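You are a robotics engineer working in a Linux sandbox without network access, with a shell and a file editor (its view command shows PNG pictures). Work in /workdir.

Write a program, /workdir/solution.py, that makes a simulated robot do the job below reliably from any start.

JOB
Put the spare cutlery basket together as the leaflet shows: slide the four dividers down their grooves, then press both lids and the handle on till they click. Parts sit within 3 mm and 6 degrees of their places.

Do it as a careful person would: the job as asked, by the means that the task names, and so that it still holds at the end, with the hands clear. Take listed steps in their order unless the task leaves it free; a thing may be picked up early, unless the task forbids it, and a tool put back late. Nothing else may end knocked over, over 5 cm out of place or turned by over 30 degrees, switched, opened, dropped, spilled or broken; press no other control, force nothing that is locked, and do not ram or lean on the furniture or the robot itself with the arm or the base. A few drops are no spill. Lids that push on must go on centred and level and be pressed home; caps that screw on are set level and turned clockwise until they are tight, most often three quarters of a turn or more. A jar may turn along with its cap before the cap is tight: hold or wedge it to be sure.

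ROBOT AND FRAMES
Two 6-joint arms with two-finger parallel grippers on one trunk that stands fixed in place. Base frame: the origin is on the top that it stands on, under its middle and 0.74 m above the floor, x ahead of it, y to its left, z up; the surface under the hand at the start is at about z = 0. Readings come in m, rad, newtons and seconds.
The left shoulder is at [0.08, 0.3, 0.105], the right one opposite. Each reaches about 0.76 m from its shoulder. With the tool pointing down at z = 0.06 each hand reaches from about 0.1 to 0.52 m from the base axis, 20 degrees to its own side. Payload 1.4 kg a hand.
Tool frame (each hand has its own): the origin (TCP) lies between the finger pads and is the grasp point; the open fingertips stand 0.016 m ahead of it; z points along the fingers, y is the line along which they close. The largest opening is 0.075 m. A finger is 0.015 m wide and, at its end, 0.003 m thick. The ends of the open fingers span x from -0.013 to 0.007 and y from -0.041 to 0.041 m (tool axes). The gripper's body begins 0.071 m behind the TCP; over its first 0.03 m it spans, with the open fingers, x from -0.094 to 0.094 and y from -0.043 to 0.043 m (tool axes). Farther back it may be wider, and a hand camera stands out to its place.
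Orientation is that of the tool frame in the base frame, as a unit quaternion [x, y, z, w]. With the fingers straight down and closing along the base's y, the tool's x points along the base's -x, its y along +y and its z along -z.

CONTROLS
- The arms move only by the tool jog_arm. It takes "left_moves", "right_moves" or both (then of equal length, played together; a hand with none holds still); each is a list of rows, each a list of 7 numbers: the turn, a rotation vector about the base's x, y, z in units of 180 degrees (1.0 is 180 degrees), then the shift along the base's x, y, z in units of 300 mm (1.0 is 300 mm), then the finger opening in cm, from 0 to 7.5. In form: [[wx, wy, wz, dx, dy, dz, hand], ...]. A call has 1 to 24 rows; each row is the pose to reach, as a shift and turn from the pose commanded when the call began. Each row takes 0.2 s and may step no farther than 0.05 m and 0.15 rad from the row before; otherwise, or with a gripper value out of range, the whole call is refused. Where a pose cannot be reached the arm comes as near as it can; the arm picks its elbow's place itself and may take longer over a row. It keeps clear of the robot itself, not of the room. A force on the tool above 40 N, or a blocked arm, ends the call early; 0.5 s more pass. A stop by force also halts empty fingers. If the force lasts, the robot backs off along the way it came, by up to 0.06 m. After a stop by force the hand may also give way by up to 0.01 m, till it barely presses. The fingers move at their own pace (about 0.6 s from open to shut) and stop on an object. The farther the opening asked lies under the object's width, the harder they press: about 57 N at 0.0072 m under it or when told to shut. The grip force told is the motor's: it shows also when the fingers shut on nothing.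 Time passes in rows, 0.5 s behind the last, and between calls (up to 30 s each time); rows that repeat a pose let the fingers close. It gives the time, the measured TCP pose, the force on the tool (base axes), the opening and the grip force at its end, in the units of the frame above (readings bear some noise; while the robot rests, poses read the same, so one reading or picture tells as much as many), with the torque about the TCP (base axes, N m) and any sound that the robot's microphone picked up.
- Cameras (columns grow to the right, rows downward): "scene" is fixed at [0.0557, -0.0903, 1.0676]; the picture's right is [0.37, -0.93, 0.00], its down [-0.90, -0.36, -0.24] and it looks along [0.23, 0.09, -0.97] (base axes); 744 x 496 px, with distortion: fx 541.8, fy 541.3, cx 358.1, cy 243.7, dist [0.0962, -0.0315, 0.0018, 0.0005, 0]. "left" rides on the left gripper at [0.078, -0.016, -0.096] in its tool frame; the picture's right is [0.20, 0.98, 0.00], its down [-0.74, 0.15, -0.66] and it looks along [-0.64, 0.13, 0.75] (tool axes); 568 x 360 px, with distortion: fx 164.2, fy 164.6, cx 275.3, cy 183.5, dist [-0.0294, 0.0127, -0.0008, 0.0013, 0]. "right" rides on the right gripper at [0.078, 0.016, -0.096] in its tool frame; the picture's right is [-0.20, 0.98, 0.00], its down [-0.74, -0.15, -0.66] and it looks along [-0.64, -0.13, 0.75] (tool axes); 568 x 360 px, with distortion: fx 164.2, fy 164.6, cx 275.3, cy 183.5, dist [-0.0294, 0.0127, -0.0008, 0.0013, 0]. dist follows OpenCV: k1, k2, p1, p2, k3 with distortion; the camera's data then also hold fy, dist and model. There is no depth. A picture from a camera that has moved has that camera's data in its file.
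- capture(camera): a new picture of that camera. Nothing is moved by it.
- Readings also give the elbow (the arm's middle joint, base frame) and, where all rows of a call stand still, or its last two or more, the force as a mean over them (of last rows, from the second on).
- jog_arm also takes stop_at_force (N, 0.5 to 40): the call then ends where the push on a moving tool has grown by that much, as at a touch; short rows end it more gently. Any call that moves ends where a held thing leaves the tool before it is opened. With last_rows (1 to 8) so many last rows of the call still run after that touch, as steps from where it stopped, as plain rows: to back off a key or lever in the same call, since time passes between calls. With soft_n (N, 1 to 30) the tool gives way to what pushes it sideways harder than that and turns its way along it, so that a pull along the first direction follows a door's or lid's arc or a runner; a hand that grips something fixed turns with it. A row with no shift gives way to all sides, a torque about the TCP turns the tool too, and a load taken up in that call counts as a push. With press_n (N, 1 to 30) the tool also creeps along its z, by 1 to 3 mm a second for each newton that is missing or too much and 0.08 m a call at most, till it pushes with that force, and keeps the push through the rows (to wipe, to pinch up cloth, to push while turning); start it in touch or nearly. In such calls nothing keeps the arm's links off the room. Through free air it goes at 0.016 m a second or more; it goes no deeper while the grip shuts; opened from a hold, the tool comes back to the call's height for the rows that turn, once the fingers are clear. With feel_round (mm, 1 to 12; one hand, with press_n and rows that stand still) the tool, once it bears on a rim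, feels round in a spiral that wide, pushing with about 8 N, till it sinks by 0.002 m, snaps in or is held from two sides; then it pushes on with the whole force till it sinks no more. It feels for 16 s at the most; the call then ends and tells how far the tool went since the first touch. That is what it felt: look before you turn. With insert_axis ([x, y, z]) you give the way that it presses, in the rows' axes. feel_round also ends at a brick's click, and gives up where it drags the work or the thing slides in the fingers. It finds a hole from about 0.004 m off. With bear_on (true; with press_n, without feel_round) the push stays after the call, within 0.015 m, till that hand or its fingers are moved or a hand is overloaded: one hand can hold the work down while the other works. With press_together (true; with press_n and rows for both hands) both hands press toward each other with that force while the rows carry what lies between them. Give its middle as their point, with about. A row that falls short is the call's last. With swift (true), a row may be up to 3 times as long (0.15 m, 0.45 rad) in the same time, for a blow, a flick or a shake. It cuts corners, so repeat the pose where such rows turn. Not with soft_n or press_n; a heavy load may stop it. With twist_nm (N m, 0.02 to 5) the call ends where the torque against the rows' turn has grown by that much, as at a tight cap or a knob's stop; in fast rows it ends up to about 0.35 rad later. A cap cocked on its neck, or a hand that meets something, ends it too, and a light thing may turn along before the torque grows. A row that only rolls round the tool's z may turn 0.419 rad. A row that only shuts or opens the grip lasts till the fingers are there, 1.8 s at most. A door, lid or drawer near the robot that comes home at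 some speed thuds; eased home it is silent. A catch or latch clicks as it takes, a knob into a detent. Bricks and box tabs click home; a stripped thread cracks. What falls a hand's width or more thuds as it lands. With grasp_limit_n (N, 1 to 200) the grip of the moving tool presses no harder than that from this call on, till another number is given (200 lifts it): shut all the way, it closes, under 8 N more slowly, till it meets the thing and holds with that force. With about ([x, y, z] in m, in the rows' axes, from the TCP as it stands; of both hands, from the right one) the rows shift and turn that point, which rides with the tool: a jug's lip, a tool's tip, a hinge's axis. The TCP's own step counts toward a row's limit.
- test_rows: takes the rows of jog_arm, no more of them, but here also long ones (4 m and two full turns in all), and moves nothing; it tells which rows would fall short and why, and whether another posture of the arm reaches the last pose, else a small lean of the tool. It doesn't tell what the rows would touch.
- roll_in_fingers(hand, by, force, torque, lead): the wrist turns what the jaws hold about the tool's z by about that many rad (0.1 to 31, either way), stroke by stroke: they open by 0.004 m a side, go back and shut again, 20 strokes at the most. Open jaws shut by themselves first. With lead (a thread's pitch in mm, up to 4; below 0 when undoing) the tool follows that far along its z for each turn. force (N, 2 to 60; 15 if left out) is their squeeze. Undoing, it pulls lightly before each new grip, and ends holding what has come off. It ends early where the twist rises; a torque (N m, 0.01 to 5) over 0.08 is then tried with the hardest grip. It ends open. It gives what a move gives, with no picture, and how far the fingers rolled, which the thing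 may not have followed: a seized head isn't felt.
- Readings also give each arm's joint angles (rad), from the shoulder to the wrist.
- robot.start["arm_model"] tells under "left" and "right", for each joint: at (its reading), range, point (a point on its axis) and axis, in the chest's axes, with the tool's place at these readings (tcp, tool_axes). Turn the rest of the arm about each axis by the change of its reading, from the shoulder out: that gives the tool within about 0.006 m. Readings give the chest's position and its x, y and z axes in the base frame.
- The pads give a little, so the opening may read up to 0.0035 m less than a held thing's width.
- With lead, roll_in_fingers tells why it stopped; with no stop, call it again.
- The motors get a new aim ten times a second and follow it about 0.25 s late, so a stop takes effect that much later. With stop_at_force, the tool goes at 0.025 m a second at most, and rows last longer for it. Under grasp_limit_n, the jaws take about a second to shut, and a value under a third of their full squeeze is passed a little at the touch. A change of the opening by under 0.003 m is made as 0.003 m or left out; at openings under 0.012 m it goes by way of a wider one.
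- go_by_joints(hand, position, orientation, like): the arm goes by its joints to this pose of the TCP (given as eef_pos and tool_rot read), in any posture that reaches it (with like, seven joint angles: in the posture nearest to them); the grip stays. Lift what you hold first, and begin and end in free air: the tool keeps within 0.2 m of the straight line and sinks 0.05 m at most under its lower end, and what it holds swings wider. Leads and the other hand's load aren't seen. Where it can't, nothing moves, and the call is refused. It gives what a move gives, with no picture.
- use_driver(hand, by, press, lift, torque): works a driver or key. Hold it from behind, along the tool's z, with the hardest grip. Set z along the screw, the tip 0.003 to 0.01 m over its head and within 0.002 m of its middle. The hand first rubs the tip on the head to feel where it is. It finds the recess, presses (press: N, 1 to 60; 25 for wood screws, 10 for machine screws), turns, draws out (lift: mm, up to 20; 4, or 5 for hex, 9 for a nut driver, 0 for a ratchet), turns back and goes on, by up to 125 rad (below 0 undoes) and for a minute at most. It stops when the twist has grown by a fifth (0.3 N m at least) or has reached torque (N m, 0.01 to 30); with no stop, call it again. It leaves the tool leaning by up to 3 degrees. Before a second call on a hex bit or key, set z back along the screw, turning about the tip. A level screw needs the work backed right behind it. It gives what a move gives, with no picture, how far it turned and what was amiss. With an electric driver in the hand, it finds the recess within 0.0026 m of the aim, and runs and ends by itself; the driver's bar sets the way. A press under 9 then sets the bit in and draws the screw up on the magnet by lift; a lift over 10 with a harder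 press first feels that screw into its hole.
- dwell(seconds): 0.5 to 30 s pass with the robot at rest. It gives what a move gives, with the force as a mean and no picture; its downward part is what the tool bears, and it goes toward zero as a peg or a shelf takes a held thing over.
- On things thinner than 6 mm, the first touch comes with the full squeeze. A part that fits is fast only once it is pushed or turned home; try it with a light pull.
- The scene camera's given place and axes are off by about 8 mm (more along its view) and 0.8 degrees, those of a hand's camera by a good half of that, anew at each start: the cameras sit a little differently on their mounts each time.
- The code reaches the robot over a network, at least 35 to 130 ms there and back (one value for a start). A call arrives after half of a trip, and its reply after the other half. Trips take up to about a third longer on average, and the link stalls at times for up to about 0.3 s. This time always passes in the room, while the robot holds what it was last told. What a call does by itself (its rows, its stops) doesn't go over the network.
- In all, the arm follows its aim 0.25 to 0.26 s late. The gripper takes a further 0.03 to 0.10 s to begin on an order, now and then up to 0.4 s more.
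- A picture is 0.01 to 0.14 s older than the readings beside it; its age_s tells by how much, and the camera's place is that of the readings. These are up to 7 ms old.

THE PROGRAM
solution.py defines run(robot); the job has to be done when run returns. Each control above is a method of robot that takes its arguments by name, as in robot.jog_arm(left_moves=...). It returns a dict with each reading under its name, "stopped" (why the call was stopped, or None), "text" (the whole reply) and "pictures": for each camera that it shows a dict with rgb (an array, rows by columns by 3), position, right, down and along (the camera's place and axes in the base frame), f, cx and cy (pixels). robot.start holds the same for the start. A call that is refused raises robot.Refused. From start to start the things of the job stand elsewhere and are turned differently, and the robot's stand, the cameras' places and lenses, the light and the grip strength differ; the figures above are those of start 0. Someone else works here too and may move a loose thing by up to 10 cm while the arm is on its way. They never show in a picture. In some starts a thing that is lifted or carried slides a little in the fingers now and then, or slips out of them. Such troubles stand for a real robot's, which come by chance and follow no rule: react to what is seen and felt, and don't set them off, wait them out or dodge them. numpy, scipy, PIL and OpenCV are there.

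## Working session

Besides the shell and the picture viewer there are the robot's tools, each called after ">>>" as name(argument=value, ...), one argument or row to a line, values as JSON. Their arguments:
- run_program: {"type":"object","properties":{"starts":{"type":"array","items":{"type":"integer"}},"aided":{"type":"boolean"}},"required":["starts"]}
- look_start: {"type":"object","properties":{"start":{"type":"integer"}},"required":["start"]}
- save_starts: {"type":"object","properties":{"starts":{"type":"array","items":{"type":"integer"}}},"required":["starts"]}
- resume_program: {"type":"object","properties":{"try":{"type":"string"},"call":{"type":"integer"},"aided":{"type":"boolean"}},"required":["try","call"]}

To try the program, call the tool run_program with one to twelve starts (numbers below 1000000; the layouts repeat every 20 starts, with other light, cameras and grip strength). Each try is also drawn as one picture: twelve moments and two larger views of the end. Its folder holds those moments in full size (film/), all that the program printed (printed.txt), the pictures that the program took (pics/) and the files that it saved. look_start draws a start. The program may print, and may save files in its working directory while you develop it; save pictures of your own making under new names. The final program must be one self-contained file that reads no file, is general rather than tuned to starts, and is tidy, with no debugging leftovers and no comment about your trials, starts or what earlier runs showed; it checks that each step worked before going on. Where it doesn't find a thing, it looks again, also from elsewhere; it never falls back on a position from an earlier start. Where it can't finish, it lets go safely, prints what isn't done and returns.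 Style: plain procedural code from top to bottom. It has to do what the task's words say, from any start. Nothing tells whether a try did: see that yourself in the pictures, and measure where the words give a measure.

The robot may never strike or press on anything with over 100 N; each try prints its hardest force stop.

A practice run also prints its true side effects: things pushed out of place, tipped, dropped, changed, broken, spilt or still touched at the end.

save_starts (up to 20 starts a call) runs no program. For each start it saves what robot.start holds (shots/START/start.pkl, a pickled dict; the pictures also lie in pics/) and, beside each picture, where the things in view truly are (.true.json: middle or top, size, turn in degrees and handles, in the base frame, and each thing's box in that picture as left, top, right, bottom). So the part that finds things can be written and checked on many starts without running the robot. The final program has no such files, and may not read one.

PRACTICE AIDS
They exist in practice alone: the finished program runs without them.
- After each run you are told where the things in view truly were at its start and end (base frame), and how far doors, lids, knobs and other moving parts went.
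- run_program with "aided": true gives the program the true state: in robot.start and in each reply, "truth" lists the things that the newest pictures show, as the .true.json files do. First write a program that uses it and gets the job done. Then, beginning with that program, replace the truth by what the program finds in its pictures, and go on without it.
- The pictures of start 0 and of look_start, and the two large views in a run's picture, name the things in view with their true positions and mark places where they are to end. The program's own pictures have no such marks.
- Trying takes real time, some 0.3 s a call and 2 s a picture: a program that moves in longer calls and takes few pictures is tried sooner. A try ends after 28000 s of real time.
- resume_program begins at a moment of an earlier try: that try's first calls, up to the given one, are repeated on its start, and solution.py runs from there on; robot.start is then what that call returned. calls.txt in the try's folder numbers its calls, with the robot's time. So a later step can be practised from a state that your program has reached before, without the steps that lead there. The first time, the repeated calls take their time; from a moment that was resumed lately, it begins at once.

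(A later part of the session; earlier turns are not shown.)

View /workdir/v/a.png

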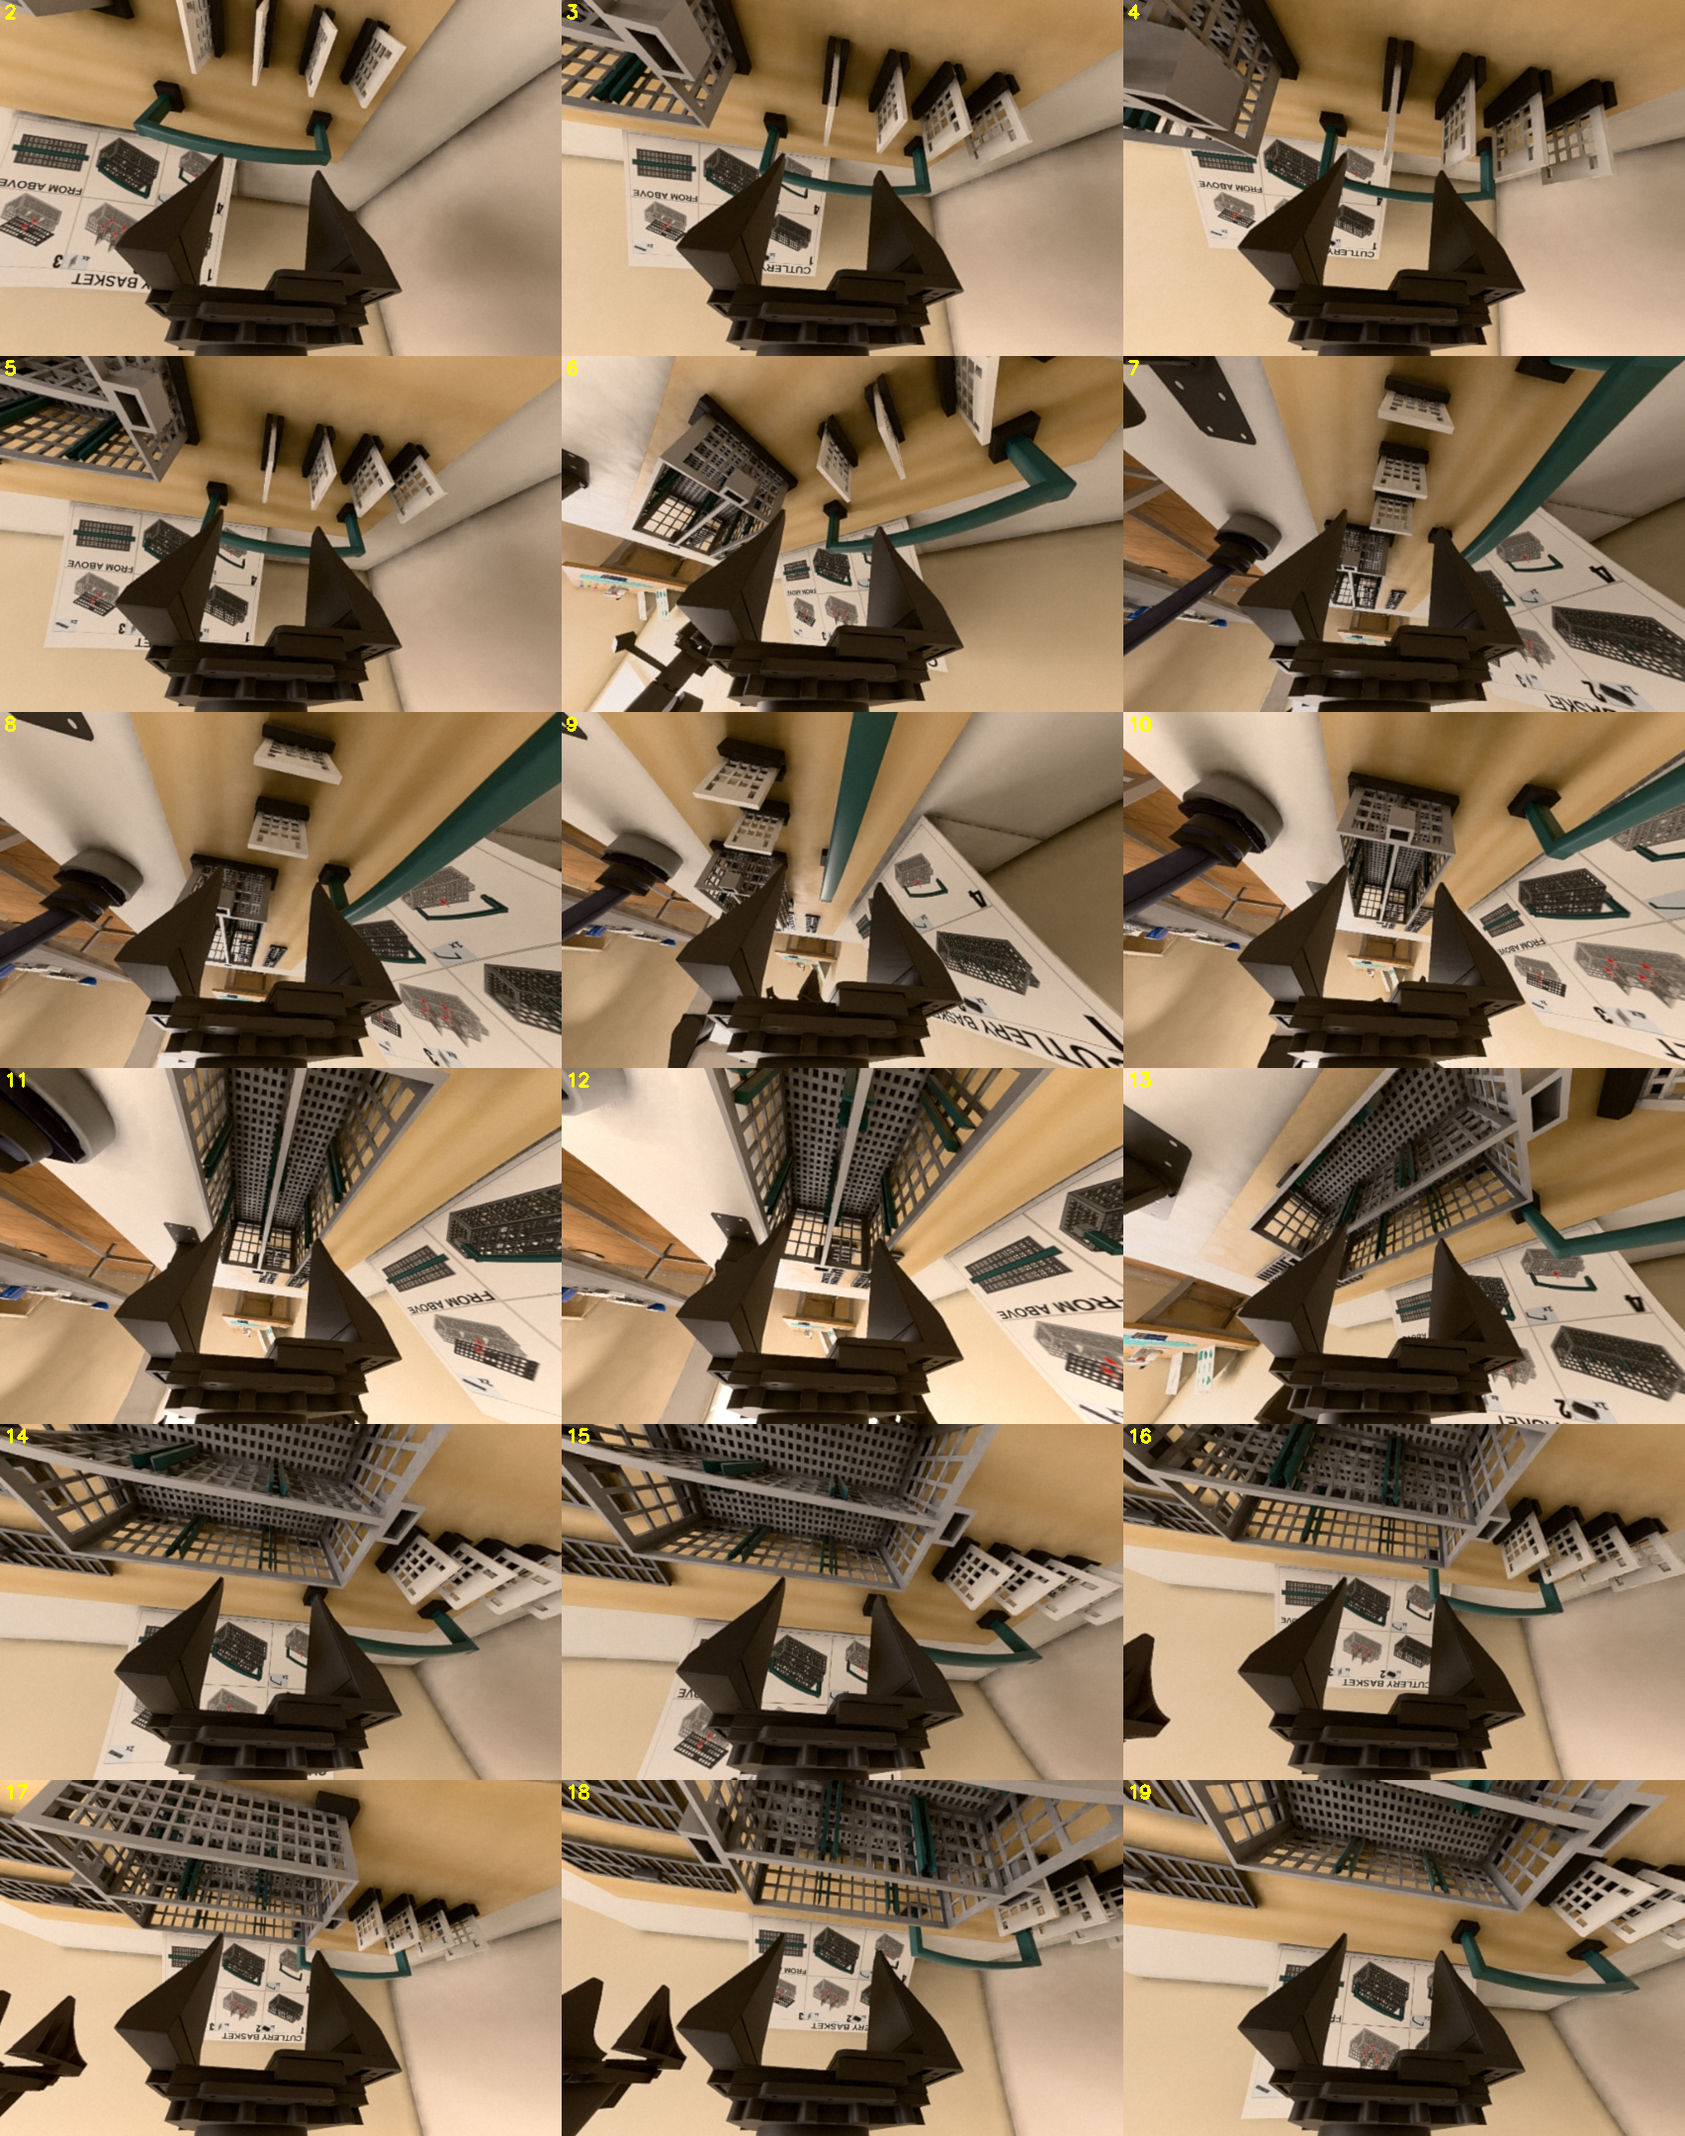

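View /workdir/v/b.png

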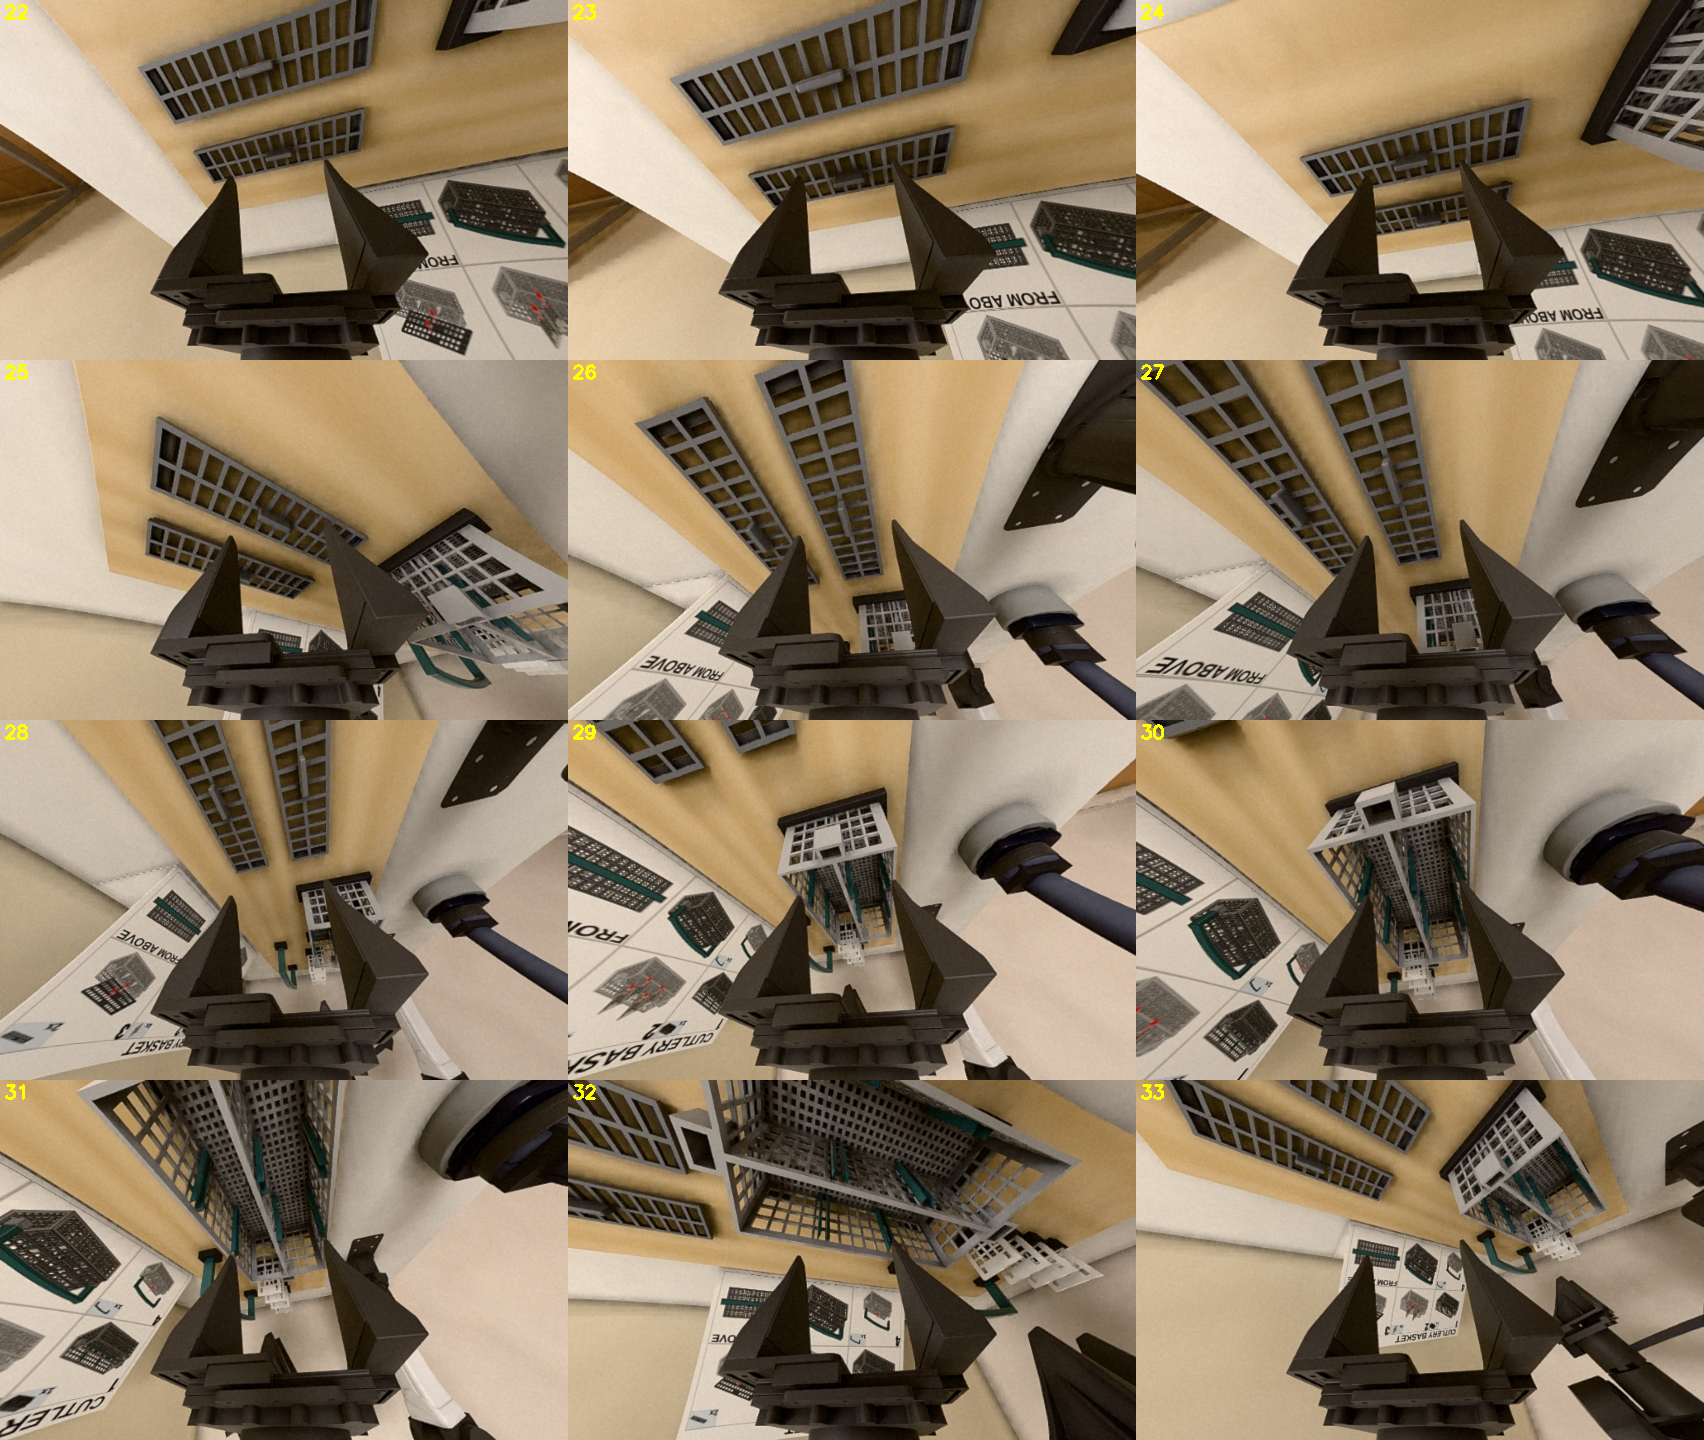

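```bash
cd /workdir; cat > zoom.py <<'EOF'
import pickle,sys,numpy as np,cv2
def zoom(rgb,x0,y0,x1,y1,k,gamma=0.7,tick=20):
    im=cv2.resize(rgb[y0:y1,x0:x1],None,fx=k,fy=k,interpolation=cv2.INTER_CUBIC)
    im=(255*(im/255.)**gamma).astype(np.uint8)
    for x in range((x0//tick+1)*tick,x1,tick):
        X=int((x-x0+.5)*k);cv2.line(im,(X,0),(X,8),(255,255,0));cv2.putText(im,str(x),(X-12,20),0,0.4,(255,255,0),1)
    for y in range((y0//tick+1)*tick,y1,tick):
        Y=int((y-y0+.5)*k);cv2.line(im,(0,Y),(8,Y),(255,255,0));cv2.putText(im,str(y),(10,Y+4),0,0.4,(255,255,0),1)
    return im
if __name__=='__main__':
    log=pickle.load(open(sys.argv[1],'rb'))
    i,x0,y0,x1,y1,k=map(int,sys.argv[2:8])
    cv2.imwrite(sys.argv[8],zoom(log[i]['pic']['rgb'],x0,y0,x1,y1,k)[...,::-1])
EOF
L=runs/005_start4/log.pkl; python3 zoom.py $L 14 0 0 460 180 4 v/a.png; python3 zoom.py $L 17 0 0 400 180 4 v/b.png;  python3 zoom.py $L 32 80 0 530 200 4 v/c.png
```

```text
(no output)
```

View /workdir/v/a.png

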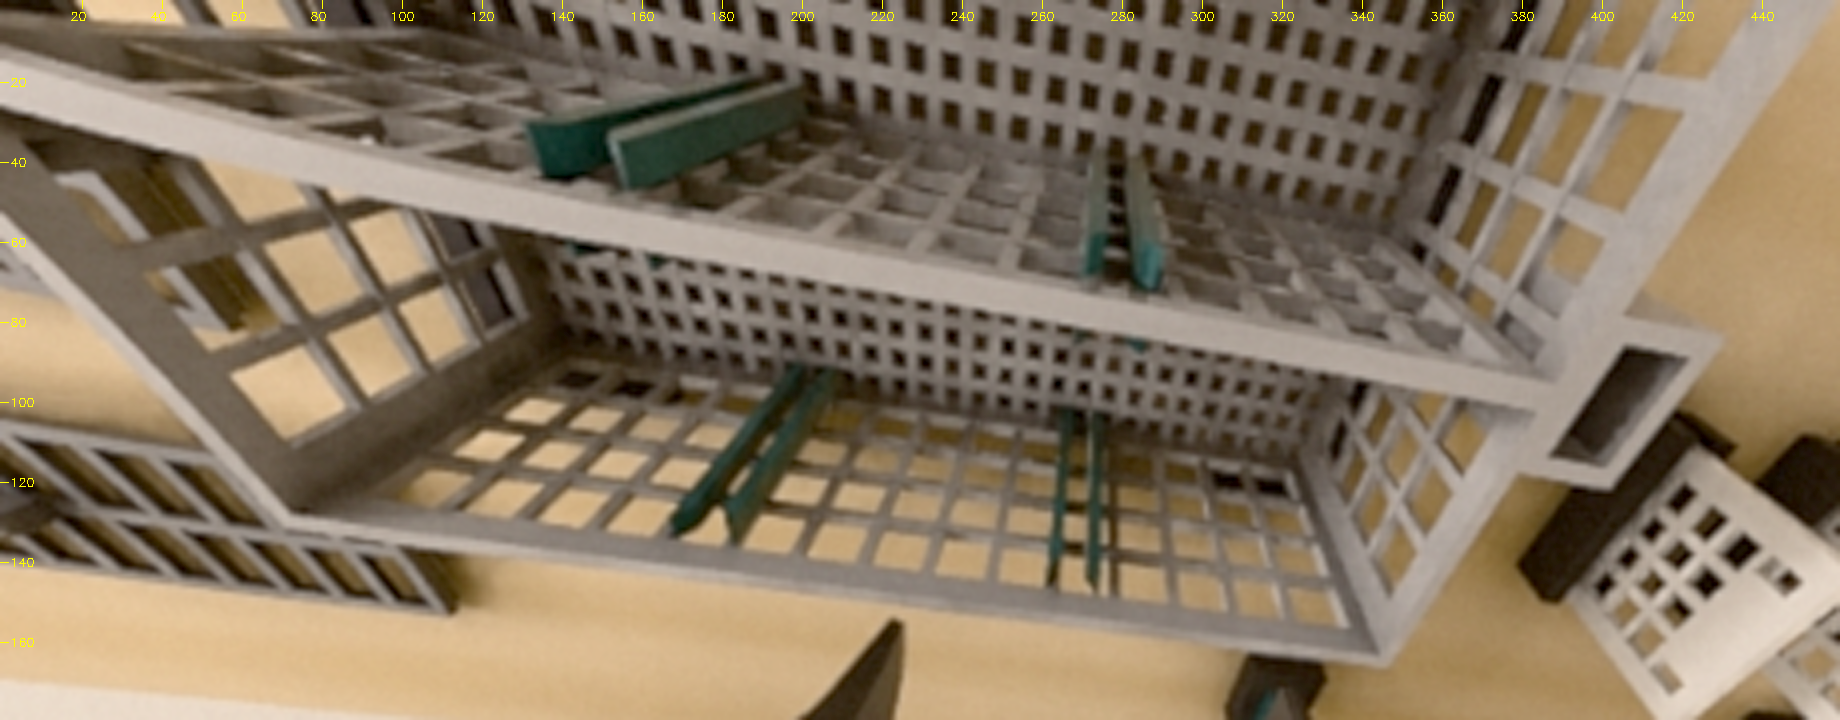

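View /workdir/v/b.png

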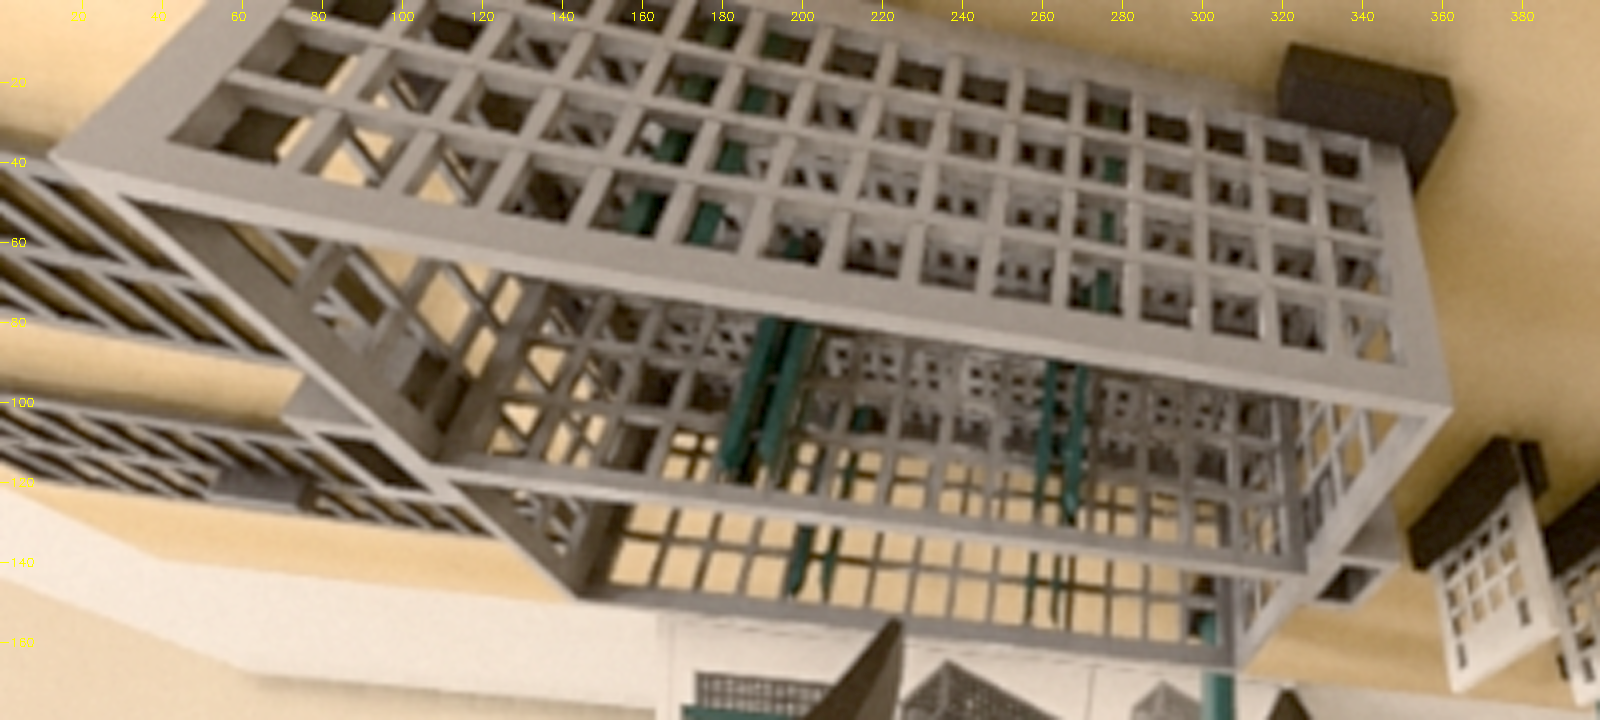

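View /workdir/v/c.png

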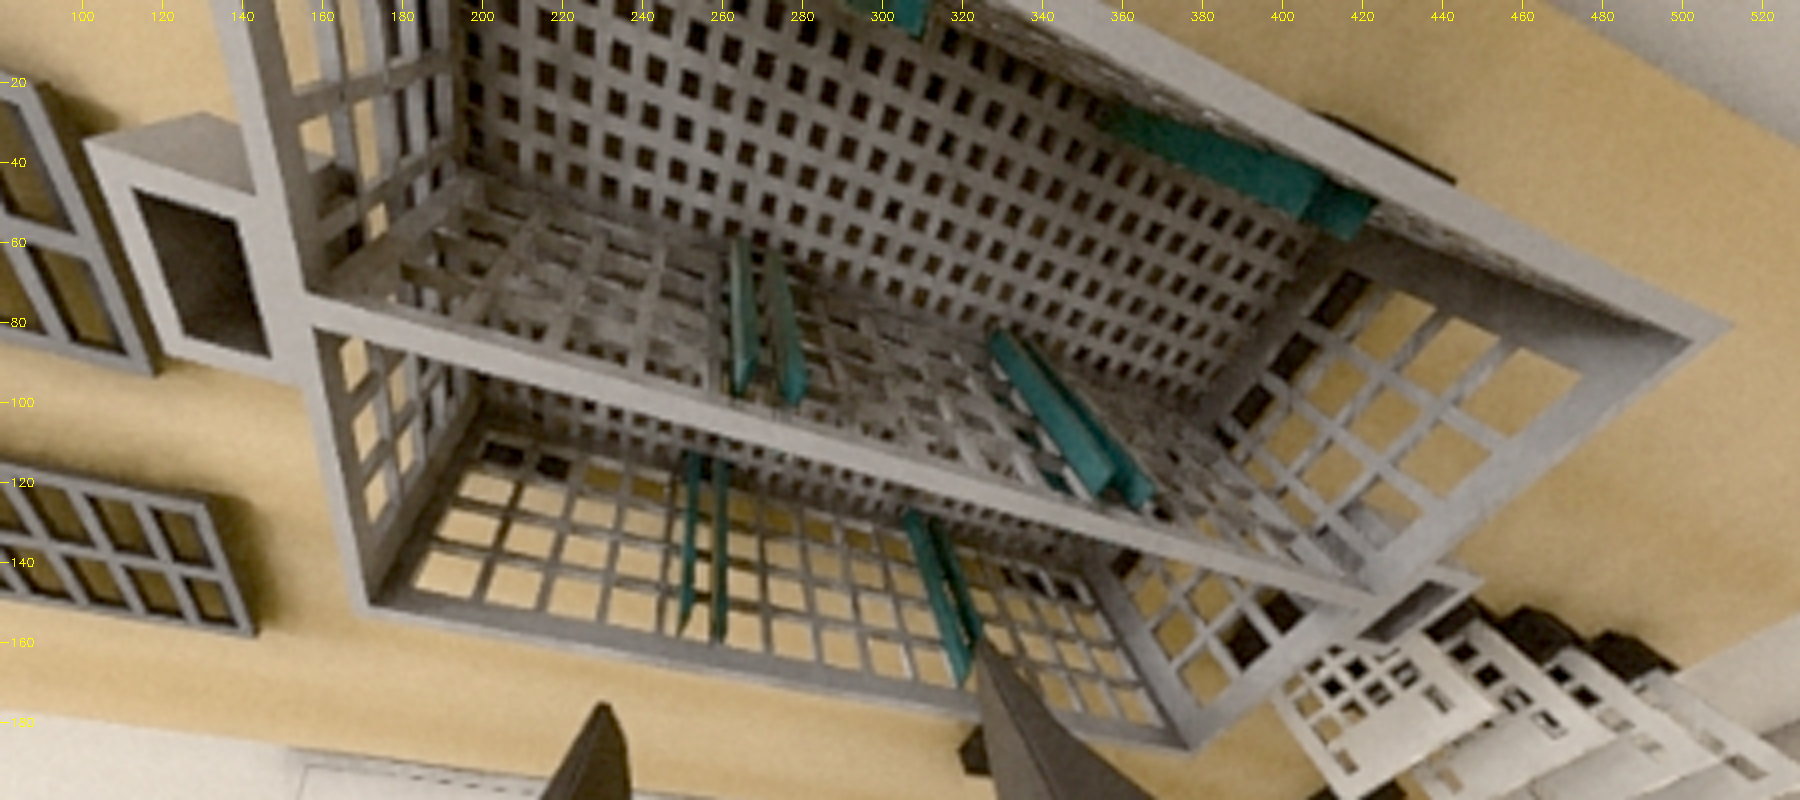

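```bash
cd /workdir; cat > camutil.py <<'EOF'
import numpy as np,cv2
from scipy.spatial.transform import Rotation as Rot
def Kof(p): return np.array([[p['f'],0,p['cx']],[0,p['fy'],p['cy']],[0,0,1.]])
def Tof(p):
    T=np.eye(4);T[:3,:3]=Rot.from_matrix(np.array([p['right'],p['down'],p['along']]).T).as_matrix();T[:3,3]=p['position'];return T
def proj(p,T,X):
    Xc=(np.asarray(X,float).reshape(-1,3)-T[:3,3])@T[:3,:3]
    return cv2.projectPoints(Xc,np.zeros(3),np.zeros(3),Kof(p),np.array(p['dist'],float))[0].reshape(-1,2)
def rect(p,T,o,u,v,ur,vr,res=0.00025):
    a=np.arange(ur[0],ur[1],res);b=np.arange(vr[1],vr[0],-res)
    X=np.array(o)+a[None,:,None]*np.array(u)+b[:,None,None]*np.array(v)
    uv=proj(p,T,X).reshape(len(b),len(a),2).astype(np.float32)
    im=cv2.remap(p['rgb'],uv[...,0],uv[...,1],cv2.INTER_CUBIC)
    return im
def ticks(im,ur,vr,res=0.00025,gamma=0.7,step=10):
    im=(255*(np.clip(im,0,255)/255.)**gamma).astype(np.uint8)
    for x in range(int(np.ceil(ur[0]*1000/step))*step,int(ur[1]*1000),step):
        X=int(round((x/1000-ur[0])/res));cv2.line(im,(X,0),(X,8),(255,255,0));cv2.putText(im,str(x),(X-12,20),0,0.35,(255,255,0),1)
    for y in range(int(np.ceil(vr[0]*1000/step))*step,int(vr[1]*1000),step):
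        Y=int(round((vr[1]-y/1000)/res));cv2.line(im,(0,Y),(8,Y),(255,255,0));cv2.putText(im,str(y),(10,Y+4),0,0.35,(255,255,0),1)
    return im
EOF
cat > pnp0.py <<'EOF'
import pickle
from camutil import *
from scipy.optimize import least_squares
np.set_printoptions(precision=4,suppress=True,linewidth=200)
log=pickle.load(open('runs/005_start4/log.pkl','rb'))
S=np.array([0.243,-0.015,0.022])
def pts(L,a): return dict(nm=(-.056,-L,.09),np=(-.056,L,.09),fm=(.056,-L,.09),fp=(.056,L,.09),smn=(-a,-.122,.09),smf=(a,-.122,.09),spn=(-a,.122,.09),spf=(a,.122,.09))
obs={17:(0,dict(nm=(50,157),np=(1453,408),fp=(1240,668),fm=(577,598),smn=(282,418),spn=(1398,562),spf=(1358,603))),
32:(80,dict(np=(1732,324),fp=(1193,752),fm=(360,608),smn=(85,140),smf=(163,357),spn=(1482,580))),
14:(0,dict(fm=(283,527),fp=(1390,665),spn=(1722,337),spf=(1608,490)))}
def mk(i,x):
    T=Tof(log[i]['pic']);T[:3,3]+=x[:3]-S;T[:3,:3]=Rot.from_rotvec(x[3:]).as_matrix()@T[:3,:3];return T
def f(x):
    P=pts(*x[:2]);r=[]
    for k,(i,(x0,o)) in enumerate(obs.items()):
        T=mk(i,x[2+6*k:8+6*k])
        r.append((proj(log[i]['pic'],T,[P[n] for n in o])-(np.array(list(o.values()))/4-.5+[x0,0])).ravel())
    return np.r_[np.concatenate(r),x[2:]*5]
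s=least_squares(f,np.r_[0.106,0.012,np.zeros(18)])
print(s.x[:2],s.x[2:].reshape(3,6),s.fun[:34])
Ts={i:mk(i,s.x[2+6*k:8+6*k]) for k,i in enumerate(obs)}
pickle.dump(Ts,open('T0.pkl','wb'))
ur=(-.125,.125)
A=[ticks(rect(log[17]['pic'],Ts[17],(-.056,0,0),(0,1,0),(0,0,1),ur,(-.005,.095),0.0002),ur,(-.005,.095),0.0002),
ticks(rect(log[14]['pic'],Ts[14],(.053,0,0),(0,1,0),(0,0,1),ur,(-.005,.095),0.0002),ur,(-.005,.095),0.0002),
ticks(rect(log[32]['pic'],Ts[32],(0,0,.003),(0,1,0),(1,0,0),ur,(-.06,.01),0.0002),ur,(-.06,.01),0.0002)]
cv2.imwrite('v/a.png',np.vstack(A)[...,::-1])
EOF
python3 pnp0.py
```

```text
[0.1049 0.0114] [[ 0.0043  0.013  -0.0094  0.0639  0.0082 -0.0268]
 [-0.007  -0.0013 -0.0053  0.0256  0.0105 -0.0296]
 [ 0.0062  0.0084 -0.0033  0.0371  0.0535 -0.0293]] [ 0.0575  0.4952  0.0202 -0.0324  0.3604 -0.1841 -0.0393  0.3319 -0.305  -0.9224  0.6812 -0.6259 -0.8627  0.7859  0.3853  0.061  -1.0754  0.3454 -0.6617  1.1758 -0.3654  0.3107  1.1657 -1.042
 -0.1584 -0.5953  0.02    0.0018 -0.1466  0.3893  0.2103  0.474  -0.1494 -0.869 ]
```

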